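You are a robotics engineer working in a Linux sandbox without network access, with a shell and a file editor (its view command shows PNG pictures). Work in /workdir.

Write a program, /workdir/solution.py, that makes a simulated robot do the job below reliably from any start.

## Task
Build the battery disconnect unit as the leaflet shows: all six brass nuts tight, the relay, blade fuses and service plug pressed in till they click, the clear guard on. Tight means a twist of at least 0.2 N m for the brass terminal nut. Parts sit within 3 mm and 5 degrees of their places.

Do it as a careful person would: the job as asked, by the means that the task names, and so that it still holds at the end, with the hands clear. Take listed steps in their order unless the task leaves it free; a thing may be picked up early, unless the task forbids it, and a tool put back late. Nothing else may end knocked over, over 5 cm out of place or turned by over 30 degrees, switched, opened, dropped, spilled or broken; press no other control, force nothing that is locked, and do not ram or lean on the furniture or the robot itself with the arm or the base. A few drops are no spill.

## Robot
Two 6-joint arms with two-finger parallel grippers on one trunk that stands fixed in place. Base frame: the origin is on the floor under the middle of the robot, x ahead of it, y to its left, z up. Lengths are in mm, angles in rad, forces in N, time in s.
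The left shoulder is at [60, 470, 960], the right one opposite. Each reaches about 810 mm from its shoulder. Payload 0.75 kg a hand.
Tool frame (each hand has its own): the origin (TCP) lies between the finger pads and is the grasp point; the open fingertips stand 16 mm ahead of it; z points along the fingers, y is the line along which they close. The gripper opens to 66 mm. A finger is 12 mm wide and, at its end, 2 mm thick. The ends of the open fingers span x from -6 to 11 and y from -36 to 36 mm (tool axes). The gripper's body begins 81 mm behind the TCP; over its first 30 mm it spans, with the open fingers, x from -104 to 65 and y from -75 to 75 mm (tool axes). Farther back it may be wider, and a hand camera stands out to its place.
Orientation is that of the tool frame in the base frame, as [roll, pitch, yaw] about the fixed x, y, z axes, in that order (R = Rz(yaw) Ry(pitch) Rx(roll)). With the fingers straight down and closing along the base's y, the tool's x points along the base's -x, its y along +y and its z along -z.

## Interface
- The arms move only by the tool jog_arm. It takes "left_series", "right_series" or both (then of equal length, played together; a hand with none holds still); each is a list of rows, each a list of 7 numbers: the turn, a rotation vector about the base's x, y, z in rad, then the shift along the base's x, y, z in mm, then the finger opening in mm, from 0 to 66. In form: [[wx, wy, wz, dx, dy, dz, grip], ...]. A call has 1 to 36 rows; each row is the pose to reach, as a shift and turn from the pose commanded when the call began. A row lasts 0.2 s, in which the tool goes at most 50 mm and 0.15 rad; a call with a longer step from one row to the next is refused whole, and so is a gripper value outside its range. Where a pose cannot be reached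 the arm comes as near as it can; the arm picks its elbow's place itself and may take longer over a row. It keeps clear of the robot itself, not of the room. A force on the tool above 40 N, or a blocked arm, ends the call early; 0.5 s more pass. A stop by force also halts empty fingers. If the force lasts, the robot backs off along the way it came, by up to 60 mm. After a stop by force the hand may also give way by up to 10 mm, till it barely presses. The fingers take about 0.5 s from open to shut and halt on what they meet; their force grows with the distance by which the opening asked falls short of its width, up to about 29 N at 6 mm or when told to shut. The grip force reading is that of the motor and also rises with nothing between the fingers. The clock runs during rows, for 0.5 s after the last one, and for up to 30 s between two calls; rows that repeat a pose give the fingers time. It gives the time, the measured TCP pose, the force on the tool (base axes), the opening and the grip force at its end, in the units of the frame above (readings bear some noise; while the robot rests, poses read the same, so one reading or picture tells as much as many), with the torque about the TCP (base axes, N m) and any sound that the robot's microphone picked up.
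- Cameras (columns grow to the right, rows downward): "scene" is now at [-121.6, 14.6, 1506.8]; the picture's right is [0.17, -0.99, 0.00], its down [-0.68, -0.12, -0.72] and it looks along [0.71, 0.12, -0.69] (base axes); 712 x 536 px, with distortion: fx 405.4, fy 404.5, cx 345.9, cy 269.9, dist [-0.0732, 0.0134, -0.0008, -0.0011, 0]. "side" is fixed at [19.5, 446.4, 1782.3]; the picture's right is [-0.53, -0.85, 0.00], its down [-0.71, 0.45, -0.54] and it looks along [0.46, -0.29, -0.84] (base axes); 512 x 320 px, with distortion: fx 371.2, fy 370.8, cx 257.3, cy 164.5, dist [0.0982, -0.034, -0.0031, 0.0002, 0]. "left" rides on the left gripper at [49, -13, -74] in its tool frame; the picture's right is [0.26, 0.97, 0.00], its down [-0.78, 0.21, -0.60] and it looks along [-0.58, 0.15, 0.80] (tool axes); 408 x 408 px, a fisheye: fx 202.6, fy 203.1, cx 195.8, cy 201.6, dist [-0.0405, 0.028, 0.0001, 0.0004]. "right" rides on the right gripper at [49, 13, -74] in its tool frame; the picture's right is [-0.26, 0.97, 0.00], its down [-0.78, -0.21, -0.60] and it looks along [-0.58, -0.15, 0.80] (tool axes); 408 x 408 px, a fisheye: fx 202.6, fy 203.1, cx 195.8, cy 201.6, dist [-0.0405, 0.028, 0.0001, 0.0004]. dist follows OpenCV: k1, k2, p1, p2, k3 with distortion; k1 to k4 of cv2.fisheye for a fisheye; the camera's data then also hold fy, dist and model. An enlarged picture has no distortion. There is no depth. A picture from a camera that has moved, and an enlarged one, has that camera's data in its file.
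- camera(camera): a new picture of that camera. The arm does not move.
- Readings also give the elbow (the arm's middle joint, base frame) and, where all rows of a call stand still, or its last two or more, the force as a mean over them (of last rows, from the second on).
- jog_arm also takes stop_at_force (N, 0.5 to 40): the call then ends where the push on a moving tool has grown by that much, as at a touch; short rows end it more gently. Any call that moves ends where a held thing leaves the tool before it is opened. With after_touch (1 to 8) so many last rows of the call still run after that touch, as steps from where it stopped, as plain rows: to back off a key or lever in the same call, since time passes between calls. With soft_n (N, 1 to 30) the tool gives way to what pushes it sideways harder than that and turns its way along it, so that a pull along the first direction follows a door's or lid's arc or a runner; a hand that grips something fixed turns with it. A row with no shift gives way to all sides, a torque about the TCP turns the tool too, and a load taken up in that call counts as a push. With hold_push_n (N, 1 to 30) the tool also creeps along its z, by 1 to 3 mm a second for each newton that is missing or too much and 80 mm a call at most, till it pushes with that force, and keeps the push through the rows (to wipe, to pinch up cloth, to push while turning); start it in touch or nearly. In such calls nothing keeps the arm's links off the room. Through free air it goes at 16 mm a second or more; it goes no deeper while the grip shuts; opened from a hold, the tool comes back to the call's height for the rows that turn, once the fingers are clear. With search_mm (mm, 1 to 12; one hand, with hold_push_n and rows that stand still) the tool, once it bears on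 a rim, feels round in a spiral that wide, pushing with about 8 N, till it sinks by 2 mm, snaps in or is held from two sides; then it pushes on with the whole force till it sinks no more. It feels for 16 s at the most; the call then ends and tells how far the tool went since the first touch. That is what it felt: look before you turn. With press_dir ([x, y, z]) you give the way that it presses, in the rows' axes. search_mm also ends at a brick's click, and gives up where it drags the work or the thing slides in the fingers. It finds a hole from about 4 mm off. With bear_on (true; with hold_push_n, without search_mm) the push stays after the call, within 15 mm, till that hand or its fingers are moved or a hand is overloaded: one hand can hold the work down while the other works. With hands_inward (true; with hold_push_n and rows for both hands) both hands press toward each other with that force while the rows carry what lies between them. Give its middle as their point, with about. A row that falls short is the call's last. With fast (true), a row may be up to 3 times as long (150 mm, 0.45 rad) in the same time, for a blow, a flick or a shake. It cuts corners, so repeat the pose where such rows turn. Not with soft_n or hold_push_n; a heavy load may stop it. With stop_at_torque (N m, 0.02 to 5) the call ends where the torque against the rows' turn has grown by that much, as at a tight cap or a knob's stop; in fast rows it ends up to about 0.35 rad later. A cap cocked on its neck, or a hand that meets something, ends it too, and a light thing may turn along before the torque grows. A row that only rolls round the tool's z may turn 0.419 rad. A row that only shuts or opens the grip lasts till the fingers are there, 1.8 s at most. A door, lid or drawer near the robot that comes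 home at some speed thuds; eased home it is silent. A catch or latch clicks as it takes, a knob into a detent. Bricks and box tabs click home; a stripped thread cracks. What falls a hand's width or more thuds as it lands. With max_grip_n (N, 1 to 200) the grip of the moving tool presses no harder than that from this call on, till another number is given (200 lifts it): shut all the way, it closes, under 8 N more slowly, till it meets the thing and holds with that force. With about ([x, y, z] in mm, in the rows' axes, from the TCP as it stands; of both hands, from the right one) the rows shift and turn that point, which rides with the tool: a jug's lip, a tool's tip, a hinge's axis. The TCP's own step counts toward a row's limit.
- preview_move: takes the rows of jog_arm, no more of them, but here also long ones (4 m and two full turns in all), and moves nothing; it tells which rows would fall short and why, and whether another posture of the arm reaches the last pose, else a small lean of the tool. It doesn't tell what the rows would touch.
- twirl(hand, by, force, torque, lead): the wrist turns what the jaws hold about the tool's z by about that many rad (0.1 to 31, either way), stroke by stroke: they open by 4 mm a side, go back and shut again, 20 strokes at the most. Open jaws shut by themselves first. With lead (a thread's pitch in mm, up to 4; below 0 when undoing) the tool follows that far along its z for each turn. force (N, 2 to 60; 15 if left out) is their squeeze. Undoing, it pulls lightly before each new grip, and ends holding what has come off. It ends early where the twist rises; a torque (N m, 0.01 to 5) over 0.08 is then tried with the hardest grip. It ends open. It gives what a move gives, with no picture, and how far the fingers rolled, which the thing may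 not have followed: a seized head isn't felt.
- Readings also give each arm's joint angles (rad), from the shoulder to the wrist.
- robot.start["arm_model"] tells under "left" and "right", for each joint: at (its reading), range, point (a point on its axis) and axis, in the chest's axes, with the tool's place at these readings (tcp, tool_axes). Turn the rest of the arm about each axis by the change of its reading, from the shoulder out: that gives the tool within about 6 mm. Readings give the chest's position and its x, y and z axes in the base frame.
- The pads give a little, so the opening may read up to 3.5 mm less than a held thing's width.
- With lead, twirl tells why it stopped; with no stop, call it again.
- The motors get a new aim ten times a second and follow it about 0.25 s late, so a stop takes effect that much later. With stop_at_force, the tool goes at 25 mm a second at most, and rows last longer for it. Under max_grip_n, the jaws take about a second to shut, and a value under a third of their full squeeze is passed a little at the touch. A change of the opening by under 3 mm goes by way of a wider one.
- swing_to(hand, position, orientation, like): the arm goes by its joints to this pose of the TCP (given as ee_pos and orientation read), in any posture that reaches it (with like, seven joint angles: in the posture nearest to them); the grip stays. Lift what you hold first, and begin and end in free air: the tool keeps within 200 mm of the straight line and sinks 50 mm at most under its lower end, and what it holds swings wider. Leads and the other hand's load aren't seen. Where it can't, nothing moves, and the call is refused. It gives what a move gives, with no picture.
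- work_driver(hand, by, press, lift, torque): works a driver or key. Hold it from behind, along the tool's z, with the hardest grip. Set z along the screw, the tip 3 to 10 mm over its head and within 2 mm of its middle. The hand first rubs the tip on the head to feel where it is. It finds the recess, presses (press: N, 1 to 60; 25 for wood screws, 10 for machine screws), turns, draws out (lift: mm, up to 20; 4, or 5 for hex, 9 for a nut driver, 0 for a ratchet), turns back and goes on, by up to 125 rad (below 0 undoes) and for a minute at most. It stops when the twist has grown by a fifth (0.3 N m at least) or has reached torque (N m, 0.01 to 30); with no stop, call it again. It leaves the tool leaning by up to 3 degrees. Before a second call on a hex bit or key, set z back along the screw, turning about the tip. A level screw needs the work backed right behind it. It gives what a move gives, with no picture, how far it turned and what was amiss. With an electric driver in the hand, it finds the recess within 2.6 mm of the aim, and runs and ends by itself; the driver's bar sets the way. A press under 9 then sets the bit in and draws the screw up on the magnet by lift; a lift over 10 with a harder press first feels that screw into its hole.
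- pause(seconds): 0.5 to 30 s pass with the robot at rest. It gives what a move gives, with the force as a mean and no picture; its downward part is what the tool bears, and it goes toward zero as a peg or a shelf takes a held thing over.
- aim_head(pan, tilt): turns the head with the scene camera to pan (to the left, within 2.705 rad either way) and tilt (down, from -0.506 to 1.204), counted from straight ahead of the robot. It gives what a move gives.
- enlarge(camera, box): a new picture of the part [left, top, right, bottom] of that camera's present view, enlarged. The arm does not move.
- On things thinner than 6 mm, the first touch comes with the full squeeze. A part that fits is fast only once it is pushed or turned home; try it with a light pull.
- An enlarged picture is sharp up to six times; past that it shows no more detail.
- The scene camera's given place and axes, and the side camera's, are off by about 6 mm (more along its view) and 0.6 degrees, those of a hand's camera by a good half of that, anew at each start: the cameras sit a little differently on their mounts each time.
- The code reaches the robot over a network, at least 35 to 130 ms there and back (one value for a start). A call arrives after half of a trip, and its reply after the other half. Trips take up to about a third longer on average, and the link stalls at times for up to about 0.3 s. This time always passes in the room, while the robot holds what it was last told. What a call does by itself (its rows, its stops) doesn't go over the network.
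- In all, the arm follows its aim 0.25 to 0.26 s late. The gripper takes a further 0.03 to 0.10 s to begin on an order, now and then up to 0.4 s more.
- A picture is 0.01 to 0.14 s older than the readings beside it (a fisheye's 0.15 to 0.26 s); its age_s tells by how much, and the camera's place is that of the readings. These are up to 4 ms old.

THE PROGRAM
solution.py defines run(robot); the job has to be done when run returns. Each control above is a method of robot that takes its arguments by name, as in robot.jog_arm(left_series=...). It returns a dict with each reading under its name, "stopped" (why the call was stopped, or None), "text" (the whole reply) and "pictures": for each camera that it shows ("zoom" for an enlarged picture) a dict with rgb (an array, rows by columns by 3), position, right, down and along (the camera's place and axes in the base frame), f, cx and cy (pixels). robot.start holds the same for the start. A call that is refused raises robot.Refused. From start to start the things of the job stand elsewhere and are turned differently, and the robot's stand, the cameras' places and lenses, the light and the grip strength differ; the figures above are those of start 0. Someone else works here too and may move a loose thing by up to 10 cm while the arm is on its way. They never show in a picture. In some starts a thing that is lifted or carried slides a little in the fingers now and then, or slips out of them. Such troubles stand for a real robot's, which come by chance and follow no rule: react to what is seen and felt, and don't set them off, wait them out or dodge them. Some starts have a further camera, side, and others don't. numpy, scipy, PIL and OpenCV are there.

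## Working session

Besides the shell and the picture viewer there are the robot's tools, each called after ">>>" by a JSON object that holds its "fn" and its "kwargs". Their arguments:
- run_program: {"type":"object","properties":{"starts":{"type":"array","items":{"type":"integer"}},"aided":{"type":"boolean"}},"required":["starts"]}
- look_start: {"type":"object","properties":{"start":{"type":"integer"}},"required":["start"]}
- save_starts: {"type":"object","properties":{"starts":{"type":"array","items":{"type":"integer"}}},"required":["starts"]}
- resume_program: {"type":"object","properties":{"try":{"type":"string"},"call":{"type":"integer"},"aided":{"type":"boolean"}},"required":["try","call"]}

Start 0 reads:
clock: 0.0
left_ee_pos: [349.4, 230.2, 1005.2]
left_orientation: [3.134, -0.007, 3.14]
left_ft_force: [0.4, -0.1, -1.1]
left_ft_torque: [-0.05, 0.01, 0.03]
left_gripper_width: 66.0
left_finger_force: 0.0
left_joint angles: [0.693, 0.077, 0.0, 1.662, 0.0, 1.415, 0.689]
left_elbow: [124.9, 418.2, 1255.0]
right_ee_pos: [278.6, -619.3, 986.8]
right_orientation: [3.126, -0.024, 3.141]
right_ft_force: [-0.2, -0.1, 0.2]
right_ft_torque: [-0.03, -0.03, 0.04]
right_gripper_width: 66.1
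right_finger_force: 0.0
right_joint angles: [-0.599, -0.257, 0.0, 2.093, 0.0, 1.335, -0.599]
right_elbow: [42.5, -458.0, 1264.4]
chest position: [-0.1, 0.2, 959.9]
chest axes: [[1.0, 0.0, 0.0], [0.0, 1.0, 0.0], [0.0, 0.0, 1.0]]
head pan, tilt: [0.169, 0.763]
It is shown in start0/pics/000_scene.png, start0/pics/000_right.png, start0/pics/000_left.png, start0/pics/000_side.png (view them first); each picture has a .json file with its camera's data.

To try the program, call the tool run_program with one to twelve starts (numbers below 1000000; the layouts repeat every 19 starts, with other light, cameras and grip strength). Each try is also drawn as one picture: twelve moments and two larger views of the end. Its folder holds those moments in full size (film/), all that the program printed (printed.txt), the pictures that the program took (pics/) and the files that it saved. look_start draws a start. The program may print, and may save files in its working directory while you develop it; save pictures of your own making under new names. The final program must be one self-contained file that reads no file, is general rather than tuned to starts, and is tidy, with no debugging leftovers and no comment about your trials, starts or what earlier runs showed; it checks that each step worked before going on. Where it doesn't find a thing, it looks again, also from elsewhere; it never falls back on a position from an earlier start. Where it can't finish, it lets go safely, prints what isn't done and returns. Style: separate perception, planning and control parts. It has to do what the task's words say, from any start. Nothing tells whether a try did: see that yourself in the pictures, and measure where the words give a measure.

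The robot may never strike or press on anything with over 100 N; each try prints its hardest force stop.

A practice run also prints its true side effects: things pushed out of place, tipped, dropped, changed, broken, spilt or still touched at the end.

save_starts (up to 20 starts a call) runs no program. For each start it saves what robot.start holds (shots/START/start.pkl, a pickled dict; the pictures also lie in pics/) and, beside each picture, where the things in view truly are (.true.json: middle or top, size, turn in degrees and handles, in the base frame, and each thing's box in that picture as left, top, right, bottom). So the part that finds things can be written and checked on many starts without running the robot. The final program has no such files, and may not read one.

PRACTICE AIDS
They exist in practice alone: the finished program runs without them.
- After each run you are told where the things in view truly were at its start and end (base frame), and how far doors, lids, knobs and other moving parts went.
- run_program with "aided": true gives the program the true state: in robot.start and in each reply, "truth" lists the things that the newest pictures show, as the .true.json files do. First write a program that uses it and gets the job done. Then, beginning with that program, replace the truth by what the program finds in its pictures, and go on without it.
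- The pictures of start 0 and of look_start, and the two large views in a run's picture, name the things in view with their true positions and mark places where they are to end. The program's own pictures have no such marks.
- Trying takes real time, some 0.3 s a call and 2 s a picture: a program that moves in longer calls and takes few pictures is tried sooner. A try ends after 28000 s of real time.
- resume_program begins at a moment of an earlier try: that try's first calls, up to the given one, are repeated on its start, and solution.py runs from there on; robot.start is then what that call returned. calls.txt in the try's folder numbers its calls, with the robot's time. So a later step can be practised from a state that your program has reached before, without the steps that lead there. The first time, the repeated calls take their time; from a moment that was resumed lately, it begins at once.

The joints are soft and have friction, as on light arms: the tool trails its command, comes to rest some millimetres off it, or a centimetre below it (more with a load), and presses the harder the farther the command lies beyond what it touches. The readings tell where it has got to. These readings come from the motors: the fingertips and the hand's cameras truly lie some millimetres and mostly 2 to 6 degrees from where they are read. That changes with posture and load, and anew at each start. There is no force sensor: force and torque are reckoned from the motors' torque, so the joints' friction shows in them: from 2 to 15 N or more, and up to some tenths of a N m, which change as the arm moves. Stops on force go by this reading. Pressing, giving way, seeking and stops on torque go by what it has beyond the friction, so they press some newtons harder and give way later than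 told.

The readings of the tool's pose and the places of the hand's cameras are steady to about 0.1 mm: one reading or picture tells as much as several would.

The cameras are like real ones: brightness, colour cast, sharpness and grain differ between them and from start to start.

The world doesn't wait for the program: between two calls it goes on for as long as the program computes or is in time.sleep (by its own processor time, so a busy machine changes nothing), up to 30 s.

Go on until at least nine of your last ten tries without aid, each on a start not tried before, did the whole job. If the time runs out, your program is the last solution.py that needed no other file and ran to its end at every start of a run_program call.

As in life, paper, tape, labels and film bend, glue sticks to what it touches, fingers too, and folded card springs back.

```bash
cd /workdir; ls -laR . | head -100; nproc; free -g; python3 -V; python3 -c "import numpy, scipy, cv2, PIL; print(numpy.__version__, scipy.__version__, cv2.__version__, PIL.__version__)"; pip list 2>/dev/null
```

```text
.:
total 16
drwxr-xr-x  4 agent agent 4096 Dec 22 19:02 .
drwxr-xr-x 22 root  root  4096 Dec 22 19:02 ..
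drwxr-xr-x  2 agent agent 4096 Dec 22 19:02 pics
drwxr-xr-x  3 agent agent 4096 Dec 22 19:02 start0

./pics:
total 8
drwxr-xr-x 2 agent agent 4096 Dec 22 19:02 .
drwxr-xr-x 4 agent agent 4096 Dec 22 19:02 ..

./start0:
total 12
drwxr-xr-x 3 agent agent 4096 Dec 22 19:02 .
drwxr-xr-x 4 agent agent 4096 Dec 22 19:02 ..
drwxr-xr-x 2 agent agent 4096 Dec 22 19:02 pics

./start0/pics:
total 1204
drwxr-xr-x 2 agent agent   4096 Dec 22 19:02 .
drwxr-xr-x 3 agent agent   4096 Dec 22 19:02 ..
-rw-r--r-- 1 agent agent    270 Jan  1  1970 000_left.json
-rw-r--r-- 1 agent agent 238860 Jan  1  1970 000_left.png
-rw-r--r-- 1 agent agent    273 Jan  1  1970 000_right.json
-rw-r--r-- 1 agent agent 192951 Jan  1  1970 000_right.png
-rw-r--r-- 1 agent agent    276 Jan  1  1970 000_scene.json
-rw-r--r-- 1 agent agent 503837 Jan  1  1970 000_scene.png
-rw-r--r-- 1 agent agent    273 Jan  1  1970 000_side.json
-rw-r--r-- 1 agent agent 260324 Jan  1  1970 000_side.png
2
               total        used        free      shared  buff/cache   available
Mem:               3           0           3           0           0           3
Swap:              0           0           0
Python 3.13.15
2.3.5 1.16.1 4.12.0 12.3.0
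```

View /workdir/start0/pics/000_scene.png

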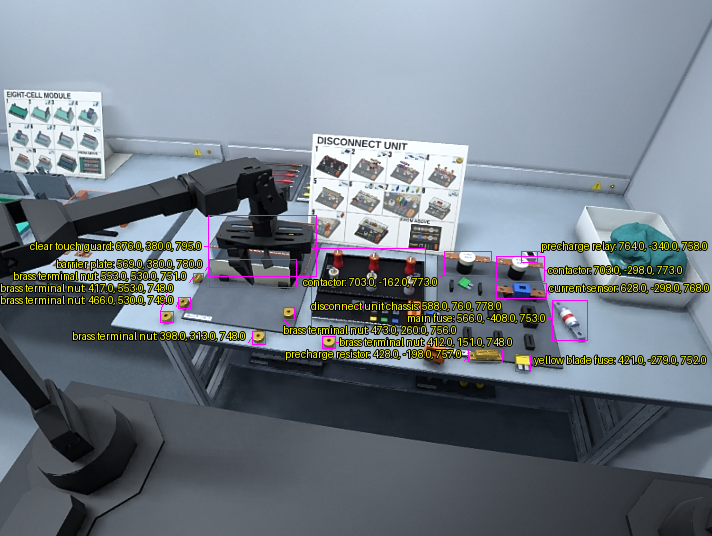

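View /workdir/start0/pics/000_right.png

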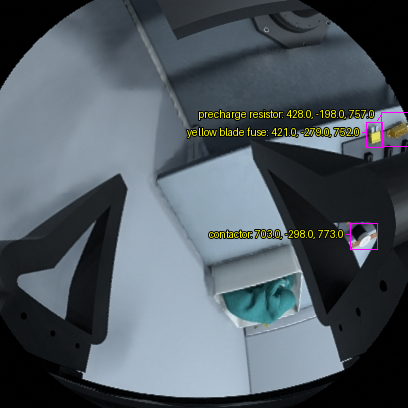

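View /workdir/start0/pics/000_left.png

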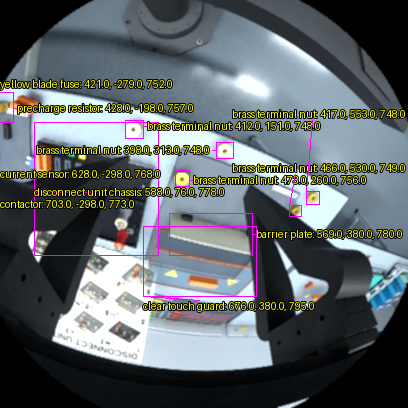

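View /workdir/start0/pics/000_side.png

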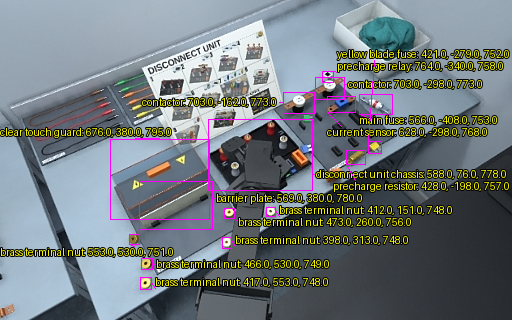

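>>> {"fn": "save_starts", "kwargs": {"starts": [0,1,2,3,4,5,6,7,8,9,10,11,12,13,14,15,16,17,18]}}

```text
shots/0: start.pkl, pics/000_scene.true.json, pics/000_right.true.json, pics/000_left.true.json, pics/000_side.true.json
shots/1: start.pkl, pics/000_scene.true.json, pics/000_right.true.json, pics/000_left.true.json, pics/000_side.true.json
shots/2: start.pkl, pics/000_scene.true.json, pics/000_right.true.json, pics/000_left.true.json, pics/000_side.true.json
shots/3: start.pkl, pics/000_scene.true.json, pics/000_right.true.json, pics/000_left.true.json, pics/000_side.true.json
shots/4: start.pkl, pics/000_scene.true.json, pics/000_right.true.json, pics/000_left.true.json, pics/000_side.true.json
shots/5: start.pkl, pics/000_scene.true.json, pics/000_right.true.json, pics/000_left.true.json, pics/000_side.true.json
shots/6: start.pkl, pics/000_scene.true.json, pics/000_right.true.json, pics/000_left.true.json, pics/000_side.true.json
shots/7: start.pkl, pics/000_scene.true.json, pics/000_right.true.json, pics/000_left.true.json, pics/000_side.true.json
shots/8: start.pkl, pics/000_scene.true.json, pics/000_right.true.json, pics/000_left.true.json, pics/000_side.true.json
shots/9: start.pkl, pics/000_scene.true.json, pics/000_right.true.json, pics/000_left.true.json, pics/000_side.true.json
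shots/10: start.pkl, pics/000_scene.true.json, pics/000_right.true.json, pics/000_left.true.json, pics/000_side.true.json
shots/11: start.pkl, pics/000_scene.true.json, pics/000_right.true.json, pics/000_left.true.json, pics/000_side.true.json
shots/12: start.pkl, pics/000_scene.true.json, pics/000_right.true.json, pics/000_left.true.json, pics/000_side.true.json
shots/13: start.pkl, pics/000_scene.true.json, pics/000_right.true.json, pics/000_left.true.json, pics/000_side.true.json
shots/14: start.pkl, pics/000_scene.true.json, pics/000_right.true.json, pics/000_left.true.json, pics/000_side.true.json
shots/15: start.pkl, pics/000_scene.true.json, pics/000_right.true.json, pics/000_left.true.json, pics/000_side.true.json
shots/16: start.pkl, pics/000_scene.true.json, pics/000_right.true.json, pics/000_left.true.json, pics/000_side.true.json
shots/17: start.pkl, pics/000_scene.true.json, pics/000_right.true.json, pics/000_left.true.json, pics/000_side.true.json
shots/18: start.pkl, pics/000_scene.true.json, pics/000_right.true.json, pics/000_left.true.json, pics/000_side.true.json
```

```bash
cd /workdir; cat start0/pics/*.json; ls shots shots/0 shots/0/*; 
```

```text
{"position": [302.5, 216.5, 1078.9], "right": [-0.2543, 0.9671, 0.0079], "down": [0.781, 0.2005, 0.5914], "along": [0.5704, 0.1566, -0.8063], "f": 202.6, "cx": 195.8, "cy": 201.6, "fy": 203.1, "dist": [-0.0405, 0.028, 0.0001, 0.0004], "model": "fisheye", "age_s": 0.218}{"position": [231.8, -606.8, 1061.8], "right": [0.2572, 0.9663, 0.0081], "down": [0.7902, -0.2151, 0.5738], "along": [0.5563, -0.1412, -0.8189], "f": 202.6, "cx": 195.8, "cy": 201.6, "fy": 203.1, "dist": [-0.0405, 0.028, 0.0001, 0.0004], "model": "fisheye", "age_s": 0.177}{"position": [-121.6, 14.6, 1506.8], "right": [0.1685, -0.9857, 0.0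], "down": [-0.6809, -0.1164, -0.7231], "along": [0.7128, 0.1219, -0.6907], "f": 405.4, "cx": 345.9, "cy": 269.9, "fy": 404.5, "dist": [-0.0732, 0.0134, -0.0008, -0.0011, 0], "model": "radial", "age_s": 0.083}{"position": [19.5, 446.4, 1782.3], "right": [-0.5316, -0.847, 0.0], "down": [-0.7141, 0.4483, -0.5377], "along": [0.4554, -0.2858, -0.8432], "f": 371.2, "cx": 257.3, "cy": 164.5, "fy": 370.8, "dist": [0.0982, -0.034, -0.0031, 0.0002, 0], "model": "radial", "age_s": 0.091}shots/0/start.pkl

shots:
0
1
10
11
12
13
14
15
16
17
18
2
3
4
5
6
7
8
9

shots/0:
pics
start.pkl

shots/0/pics:
000_left.json
000_left.png
000_left.true.json
000_right.json
000_right.png
000_right.true.json
000_scene.json
000_scene.png
000_scene.true.json
000_side.json
000_side.png
000_side.true.json
```

```bash
cd /workdir; cat shots/0/pics/000_scene.true.json; echo; echo; cat shots/0/pics/000_side.true.json; python3 -c "
import pickle
d=pickle.load(open('shots/0/start.pkl','rb'))
for k,v in d.items():
    if k=='pictures':
        for c,p in v.items(): print(c,{a:(b if a!='rgb' else b.shape) for a,b in p.items()})
    else: print(k,':',v)
"
```

```text
{"time_s": 0.0, "things": [{"name": "disconnect unit chassis", "centre": [588.0, 76.0, 778.0], "size": [270.0, 220.0, 75.0], "yaw": -88.0, "tilt": 0, "foot_top_z": [740.0, 815.0], "box": [311, 248, 425, 331]}, {"name": "contactor", "centre": [703.0, -162.0, 773.0], "size": [119.0, 42.0, 50.0], "yaw": -90.0, "tilt": 0, "foot_top_z": [748.0, 798.0], "box": [444, 251, 491, 275]}, {"name": "contactor", "centre": [703.0, -298.0, 773.0], "size": [119.0, 42.0, 50.0], "yaw": -90.0, "tilt": 0, "foot_top_z": [748.0, 798.0], "box": [496, 256, 544, 281]}, {"name": "main fuse", "centre": [566.0, -408.0, 753.0], "size": [119.0, 27.0, 26.0], "yaw": 20.0, "tilt":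 0, "foot_top_z": [740.0, 766.0], "box": [552, 300, 587, 340]}, {"name": "current sensor", "centre": [628.0, -298.0, 768.0], "size": [119.0, 30.0, 22.0], "yaw": -90.0, "tilt": 0, "foot_top_z": [757.0, 779.0], "box": [496, 283, 546, 298]}, {"name": "barrier plate", "centre": [569.0, 380.0, 780.0], "size": [224.0, 3.0, 64.0], "yaw": -90.0, "tilt": 2, "foot_top_z": [748.0, 812.0], "box": [209, 259, 296, 287]}, {"name": "precharge resistor", "centre": [428.0, -198.0, 757.0], "size": [72.0, 18.0, 18.0], "yaw": -83.0, "tilt": 0, "foot_top_z": [748.0, 766.0], "box": [468, 349, 502, 361]}, {"name": "clear touch guard", "centre": [676.0, 380.0, 795.0], "size": [254.0, 134.0, 94.0], "yaw": -90.0, "tilt": 0, "foot_top_z": [748.0, 842.0], "box": [208, 215, 316, 276]}, {"name": "brass terminal nut", "centre": [553.0, 530.0, 751.0], "size": [27.0, 27.0, 16.0], "yaw": -11.0, "tilt": 33, "foot_top_z": [735.0, 767.0], "box": [193, 273, 203, 283]}, {"name": "brass terminal nut", "centre": [473.0, 260.0, 756.0], "size": [27.0, 27.0, 16.0], "yaw": 155.0, "tilt": 0, "foot_top_z": [748.0, 764.0], "box": [283, 307, 294, 319]}, {"name": "brass terminal nut", "centre": [412.0, 151.0, 748.0], "size": [27.0, 27.0, 16.0], "yaw": -79.0, "tilt": 0, "foot_top_z": [740.0, 756.0], "box": [322, 336, 335, 348]}, {"name": "brass terminal nut", "centre": [466.0, 530.0, 749.0], "size": [27.0, 27.0, 16.0], "yaw": -82.0, "tilt": 9, "foot_top_z": [739.0, 760.0], "box": [178, 297, 190, 308]}, {"name": "brass terminal nut", "centre": [398.0, 313.0, 748.0], "size": [27.0, 27.0, 16.0], "yaw": 39.0, "tilt": 0, "foot_top_z": [740.0, 756.0], "box": [252, 331, 265, 344]}, {"name": "brass terminal nut", "centre": [417.0, 553.0, 748.0], "size": [27.0, 27.0, 16.0], "yaw": -175.0, "tilt": 0, "foot_top_z": [740.0, 756.0], "box":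 [160, 311, 173, 322]}, {"name": "precharge relay", "centre": [764.0, -340.0, 758.0], "size": [28.0, 28.0, 37.0], "yaw": -170.0, "tilt": 0, "foot_top_z": [740.0, 777.0], "box": [521, 251, 537, 262]}, {"name": "yellow blade fuse", "centre": [421.0, -279.0, 752.0], "size": [9.0, 29.0, 34.0], "yaw": 0.0, "tilt": 86, "foot_top_z": [746.0, 757.0], "box": [515, 355, 530, 371]}]}

{"time_s": 0.0, "things": [{"name": "disconnect unit chassis", "centre": [588.0, 76.0, 778.0], "size": [270.0, 220.0, 75.0], "yaw": -88.0, "tilt": 0, "foot_top_z": [740.0, 815.0], "box": [208, 119, 312, 190]}, {"name": "contactor", "centre": [703.0, -162.0, 773.0], "size": [119.0, 42.0, 50.0], "yaw": -90.0, "tilt": 0, "foot_top_z": [748.0, 798.0], "box": [283, 92, 314, 113]}, {"name": "contactor", "centre": [703.0, -298.0, 773.0], "size": [119.0, 42.0, 50.0], "yaw": -90.0, "tilt": 0, "foot_top_z": [748.0, 798.0], "box": [315, 77, 344, 99]}, {"name": "main fuse", "centre": [566.0, -408.0, 753.0], "size": [119.0, 27.0, 26.0], "yaw": 20.0, "tilt": 0, "foot_top_z": [740.0, 766.0], "box": [359, 94, 392, 114]}, {"name": "current sensor", "centre": [628.0, -298.0, 768.0], "size": [119.0, 30.0, 22.0], "yaw": -90.0, "tilt": 0, "foot_top_z": [757.0, 779.0], "box": [327, 96, 355, 112]}, {"name": "barrier plate", "centre": [569.0, 380.0, 780.0], "size": [224.0, 3.0, 64.0], "yaw": -90.0, "tilt": 2, "foot_top_z": [748.0, 812.0], "box": [139, 181, 212, 229]}, {"name": "precharge resistor", "centre": [428.0, -198.0, 757.0], "size": [72.0, 18.0, 18.0], "yaw": -83.0, "tilt": 0, "foot_top_z": [748.0, 766.0], "box": [346, 150, 365, 164]}, {"name": "clear touch guard", "centre": [676.0, 380.0, 795.0], "size": [254.0, 134.0, 94.0], "yaw": -90.0, "tilt": 0, "foot_top_z": [748.0, 842.0], "box": [110, 139, 209, 219]}, {"name":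 "brass terminal nut", "centre": [553.0, 530.0, 751.0], "size": [27.0, 27.0, 16.0], "yaw": -11.0, "tilt": 33, "foot_top_z": [735.0, 767.0], "box": [129, 234, 139, 244]}, {"name": "brass terminal nut", "centre": [473.0, 260.0, 756.0], "size": [27.0, 27.0, 16.0], "yaw": 155.0, "tilt": 0, "foot_top_z": [748.0, 764.0], "box": [224, 208, 234, 218]}, {"name": "brass terminal nut", "centre": [412.0, 151.0, 748.0], "size": [27.0, 27.0, 16.0], "yaw": -79.0, "tilt": 0, "foot_top_z": [740.0, 756.0], "box": [266, 207, 275, 216]}, {"name": "brass terminal nut", "centre": [466.0, 530.0, 749.0], "size": [27.0, 27.0, 16.0], "yaw": -82.0, "tilt": 9, "foot_top_z": [739.0, 760.0], "box": [141, 258, 152, 269]}, {"name": "brass terminal nut", "centre": [398.0, 313.0, 748.0], "size": [27.0, 27.0, 16.0], "yaw": 39.0, "tilt": 0, "foot_top_z": [740.0, 756.0], "box": [222, 237, 231, 248]}, {"name": "brass terminal nut", "centre": [417.0, 553.0, 748.0], "size": [27.0, 27.0, 16.0], "yaw": -175.0, "tilt": 0, "foot_top_z": [740.0, 756.0], "box": [140, 277, 151, 289]}, {"name": "precharge relay", "centre": [764.0, -340.0, 758.0], "size": [28.0, 28.0, 37.0], "yaw": -170.0, "tilt": 0, "foot_top_z": [740.0, 777.0], "box": [322, 71, 333, 82]}, {"name": "yellow blade fuse", "centre": [421.0, -279.0, 752.0], "size": [9.0, 29.0, 34.0], "yaw": 0.0, "tilt": 86, "foot_top_z": [746.0, 757.0], "box": [368, 141, 381, 153]}]}stopped : None
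text : clock: 0.0
left_ee_pos: [349.4, 230.2, 1005.2]
left_orientation: [3.134, -0.007, 3.14]
left_ft_force: [0.4, -0.1, -1.1]
left_ft_torque: [-0.05, 0.01, 0.03]
left_gripper_width: 66.0
left_finger_force: 0.0
left_joint angles: [0.693, 0.077, 0.0, 1.662, 0.0, 1.415, 0.689]
left_elbow: [124.9, 418.2, 1255.0]
right_ee_pos: [278.6, -619.3, 986.8]
right_orientation: [3.126, -0.024, 3.141]
right_ft_force: [-0.2, -0.1, 0.2]
right_ft_torque: [-0.03, -0.03, 0.04]
right_gripper_width: 66.1
right_finger_force: 0.0
right_joint angles: [-0.599, -0.257, 0.0, 2.093, 0.0, 1.335, -0.599]
right_elbow: [42.5, -458.0, 1264.4]
chest position: [-0.1, 0.2, 959.9]
chest axes: [[1.0, 0.0, 0.0], [0.0, 1.0, 0.0], [0.0, 0.0, 1.0]]
head pan, tilt: [0.169, 0.763]
clock : 0.0
left_ee_pos : [349.4, 230.2, 1005.2]
left_orientation : [3.134, -0.007, 3.14]
left_ft_force : [0.4, -0.1, -1.1]
left_ft_torque : [-0.05, 0.01, 0.03]
left_gripper_width : 66.0
left_finger_force : 0.0
left_joint angles : [0.693, 0.077, 0.0, 1.662, 0.0, 1.415, 0.689]
left_elbow : [124.9, 418.2, 1255.0]
right_ee_pos : [278.6, -619.3, 986.8]
right_orientation : [3.126, -0.024, 3.141]
right_ft_force : [-0.2, -0.1, 0.2]
right_ft_torque : [-0.03, -0.03, 0.04]
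right_gripper_width : 66.1
right_finger_force : 0.0
right_joint angles : [-0.599, -0.257, 0.0, 2.093, 0.0, 1.335, -0.599]
right_elbow : [42.5, -458.0, 1264.4]
chest position : [-0.1, 0.2, 959.9]
chest axes : [[1.0, 0.0, 0.0], [0.0, 1.0, 0.0], [0.0, 0.0, 1.0]]
head pan, tilt : [0.169, 0.763]
scene {'position': array([-121.6,   14.6, 1506.8]), 'right': array([ 0.1685, -0.9857,  0.    ]), 'down': array([-0.6809, -0.1164, -0.7231]), 'along': array([ 0.7128,  0.1219, -0.6907]), 'f': 405.4, 'cx': 345.9, 'cy': 269.9, 'fy': 404.5, 'dist': array([-0.0732,  0.0134, -0.0008, -0.0011,  0.    ]), 'model': 'radial', 'age_s': 0.083, 'rgb': (536, 712, 3)}
right {'position': array([ 231.8, -606.8, 1061.8]), 'right': array([0.2572, 0.9663, 0.0081]), 'down': array([ 0.7902, -0.2151,  0.5738]), 'along': array([ 0.5563, -0.1412, -0.8189]), 'f': 202.6, 'cx': 195.8, 'cy': 201.6, 'fy': 203.1, 'dist': array([-0.0405,  0.028 ,  0.0001,  0.0004]), 'model': 'fisheye', 'age_s': 0.177, 'rgb': (408, 408, 3)}
left {'position': array([ 302.5,  216.5, 1078.9]), 'right': array([-0.2543,  0.9671,  0.0079]), 'down': array([0.781 , 0.2005, 0.5914]), 'along': array([ 0.5704,  0.1566, -0.8063]), 'f': 202.6, 'cx': 195.8, 'cy': 201.6, 'fy': 203.1, 'dist': array([-0.0405,  0.028 ,  0.0001,  0.0004]), 'model': 'fisheye', 'age_s': 0.218, 'rgb': (408, 408, 3)}
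side {'position': array([  19.5,  446.4, 1782.3]), 'right': array([-0.5316, -0.847 ,  0.    ]), 'down': array([-0.7141,  0.4483, -0.5377]), 'along': array([ 0.4554, -0.2858, -0.8432]), 'f': 371.2, 'cx': 257.3, 'cy': 164.5, 'fy': 370.8, 'dist': array([ 0.0982, -0.034 , -0.0031,  0.0002,  0.    ]), 'model': 'radial', 'age_s': 0.091, 'rgb': (320, 512, 3)}
arm_model : {'left': {'at': [0.69237, 0.07592, 0.0, 1.66103, -0.00087, 1.41529, 0.6901], 'range': [[-3.05433, 3.05433], [-1.81514, 1.22173], [0.0, 0.0], [0.03491, 3.10669], [-3.05433, 3.05433], [-1.8326, 2.19911], [-3.05433, 3.05433]], 'point': [[60.0, 470.0, -48.0], [60.0, 470.0, 0.0], [60.0, 470.0, 0.0], [123.2, 417.5, 294.6], [275.1, 291.6, 261.5], [351.0, 228.7, 245.0], [350.2, 229.4, 140.2]], 'axis': [[0.0, 0.0, -1.0], [0.6384, 0.7697, 0.0], [0.0, 0.0, 0.0], [0.6384, 0.7697, 0.0], [-0.7591, 0.6296, 0.1654], [0.6385, 0.7696, 0.0008], [0.0077, -0.0075, 0.9999]], 'slides': [False, False, False, False, False, False, False], 'tcp': [349.5, 230.2, 45.2], 'tool_axes': [[-1.0, 0.0016, 0.0069], [0.0017, 1.0, 0.0075], [-0.0069, 0.0075, -0.9999]]}, 'right': {'at': [-0.59952, -0.25726, 0.0, 2.09317, -0.00035, 1.33535, -0.59917], 'range': [[-3.05433, 3.05433], [-1.81514, 1.22173], [0.0, 0.0], [0.03491, 3.10669], [-3.05433, 3.05433], [-1.8326, 2.19911], [-3.05433, 3.05433]], 'point': [[60.0, -470.0, -48.1], [60.0, -470.0, 0.0], [60.0, -470.0, 0.0], [44.5, -459.4, 305.3], [203.9, -568.3, 252.9], [283.6, -622.8, 226.7], [281.0, -621.0, 122.0]], 'axis': [[0.0, 0.0, 1.0], [0.5642, 0.8256, 0.0], [0.0, 0.0, 0.0], [0.5642, 0.8256, 0.0], [0.7968, -0.5445, -0.262], [0.5641, 0.8257, -0.0003], [-0.0247, 0.0166, -0.9996]], 'slides': [False, False, False, False, False, False, False], 'tcp': [278.7, -619.5, 27.0], 'tool_axes': [[-0.9997, 0.0008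, 0.0239], [0.0012, 0.9999, 0.0165], [-0.0239, 0.0166, -0.9996]]}}
```

```bash
cd /workdir; cat > solution.py <<'EOF'
def run(robot):
    r = robot.enlarge(camera="scene", box=[305, 128, 475, 256])
    print(r["text"])
    print({k: v for k, v in r["pictures"]["zoom"].items() if k != "rgb"}, r["pictures"]["zoom"]["rgb"].shape)
    for box in ([308, 145, 392, 208], [385, 150, 469, 213], [308, 190, 392, 253], [385, 190, 469, 253],
                [305, 240, 435, 350], [420, 240, 600, 380], [430, 245, 550, 320], [420, 300, 560, 380], [150, 210, 340, 350]):
        robot.enlarge(camera="scene", box=box)
EOF
```

```text
(no output)
```

>>> {"fn": "run_program", "kwargs": {"starts": [0], "aided": true}}

```text
start 0: the program ran to its end; ended at 1 s after 10 calls; force stops 0; side effects: none; picture: runs/002_start0/film.png
truly, at the start (base frame, mm): disconnect unit chassis middle [588.0, 76.0, 778.0], turned -88.0 degrees; contactor middle [703.0, -162.0, 773.0], turned -90.0 degrees; contactor middle [703.0, -298.0, 773.0], turned -90.0 degrees; main fuse middle [566.0, -408.0, 753.0], turned 20.0 degrees; current sensor middle [628.0, -298.0, 768.0], turned -90.0 degrees; barrier plate middle [569.0, 380.0, 780.0], turned -90.0 degrees; precharge resistor middle [428.0, -198.0, 757.0], turned -83.0 degrees; clear touch guard middle [676.0, 380.0, 795.0], turned -90.0 degrees; brass terminal nut middle [553.0, 530.0, 751.0], turned -11.0 degrees; brass terminal nut middle [473.0, 260.0, 756.0], turned 155.0 degrees; brass terminal nut middle [412.0, 151.0, 748.0], turned -79.0 degrees; brass terminal nut middle [466.0, 530.0, 749.0], turned -82.0 degrees; brass terminal nut middle [398.0, 313.0, 748.0], turned 39.0 degrees; brass terminal nut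 middle [417.0, 553.0, 748.0], turned -175.0 degrees; precharge relay middle [764.0, -340.0, 758.0], turned -170.0 degrees; yellow blade fuse middle [421.0, -279.0, 752.0], turned 0.0 degrees
truly, at the end (base frame, mm): disconnect unit chassis middle [588.0, 76.0, 778.0], turned -88.0 degrees; contactor middle [703.0, -162.0, 773.0], turned -90.0 degrees; contactor middle [703.0, -298.0, 773.0], turned -90.0 degrees; main fuse middle [566.0, -408.0, 753.0], turned 20.0 degrees; current sensor middle [628.0, -298.0, 768.0], turned -90.0 degrees; barrier plate middle [569.0, 380.0, 780.0], turned -90.0 degrees; precharge resistor middle [428.0, -198.0, 757.0], turned -83.0 degrees; clear touch guard middle [676.0, 380.0, 795.0], turned -90.0 degrees; brass terminal nut middle [553.0, 530.0, 751.0], turned -11.0 degrees; brass terminal nut middle [473.0, 260.0, 756.0], turned 155.0 degrees; brass terminal nut middle [412.0, 151.0, 748.0], turned -79.0 degrees; brass terminal nut middle [466.0, 530.0, 749.0], turned -82.0 degrees; brass terminal nut middle [398.0, 313.0, 748.0], turned 39.0 degrees; brass terminal nut middle [417.0, 553.0, 748.0], turned -175.0 degrees; precharge relay middle [764.0, -340.0, 758.0], turned -170.0 degrees; yellow blade fuse middle [421.0, -279.0, 752.0], turned 0.0 degrees
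4.13 times; it has an f, cx and cy of its own
{'position': array([-121.6,   14.6, 1506.8]), 'right': array([ 0.1685, -0.9857,  0.    ]), 'down': array([-0.6809, -0.1164, -0.7231]), 'along': array([ 0.7128,  0.1219, -0.6907]), 'f': 1672.7, 'cx': 169.8, 'cy': 596.2, 'age_s': 0.096} (539, 712, 3)
```

```bash
cd /workdir; ls -R runs; cat runs/002_start0/calls.txt; cat runs/002_start0/printed.txt
```

```text
runs:
002_start0

runs/002_start0:
calls.txt
film
film.png
pics
printed.txt
solution.py

runs/002_start0/film:
00_0s.png
01_0s.png
02_0s.png
03_0s.png
04_0s.png
05_0s.png
06_1s.png
07_1s.png
08_1s.png
09_1s.png
10_1s.png
11_1s.png

runs/002_start0/pics:
000_left.json
000_left.png
000_right.json
000_right.png
000_scene.json
000_scene.png
000_side.json
000_side.png
001_zoom.json
001_zoom.png
002_zoom.json
002_zoom.png
003_zoom.json
003_zoom.png
004_zoom.json
004_zoom.png
005_zoom.json
005_zoom.png
006_zoom.json
006_zoom.png
007_zoom.json
007_zoom.png
008_zoom.json
008_zoom.png
009_zoom.json
009_zoom.png
010_zoom.json
010_zoom.png
1 0.1 s enlarge
2 0.2 s enlarge
3 0.3 s enlarge
4 0.4 s enlarge
5 0.5 s enlarge
6 0.6 s enlarge
7 0.6 s enlarge
8 0.7 s enlarge
9 0.8 s enlarge
10 0.9 s enlarge
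4.13 times; it has an f, cx and cy of its own
{'position': array([-121.6,   14.6, 1506.8]), 'right': array([ 0.1685, -0.9857,  0.    ]), 'down': array([-0.6809, -0.1164, -0.7231]), 'along': array([ 0.7128,  0.1219, -0.6907]), 'f': 1672.7, 'cx': 169.8, 'cy': 596.2, 'age_s': 0.096} (539, 712, 3)
```

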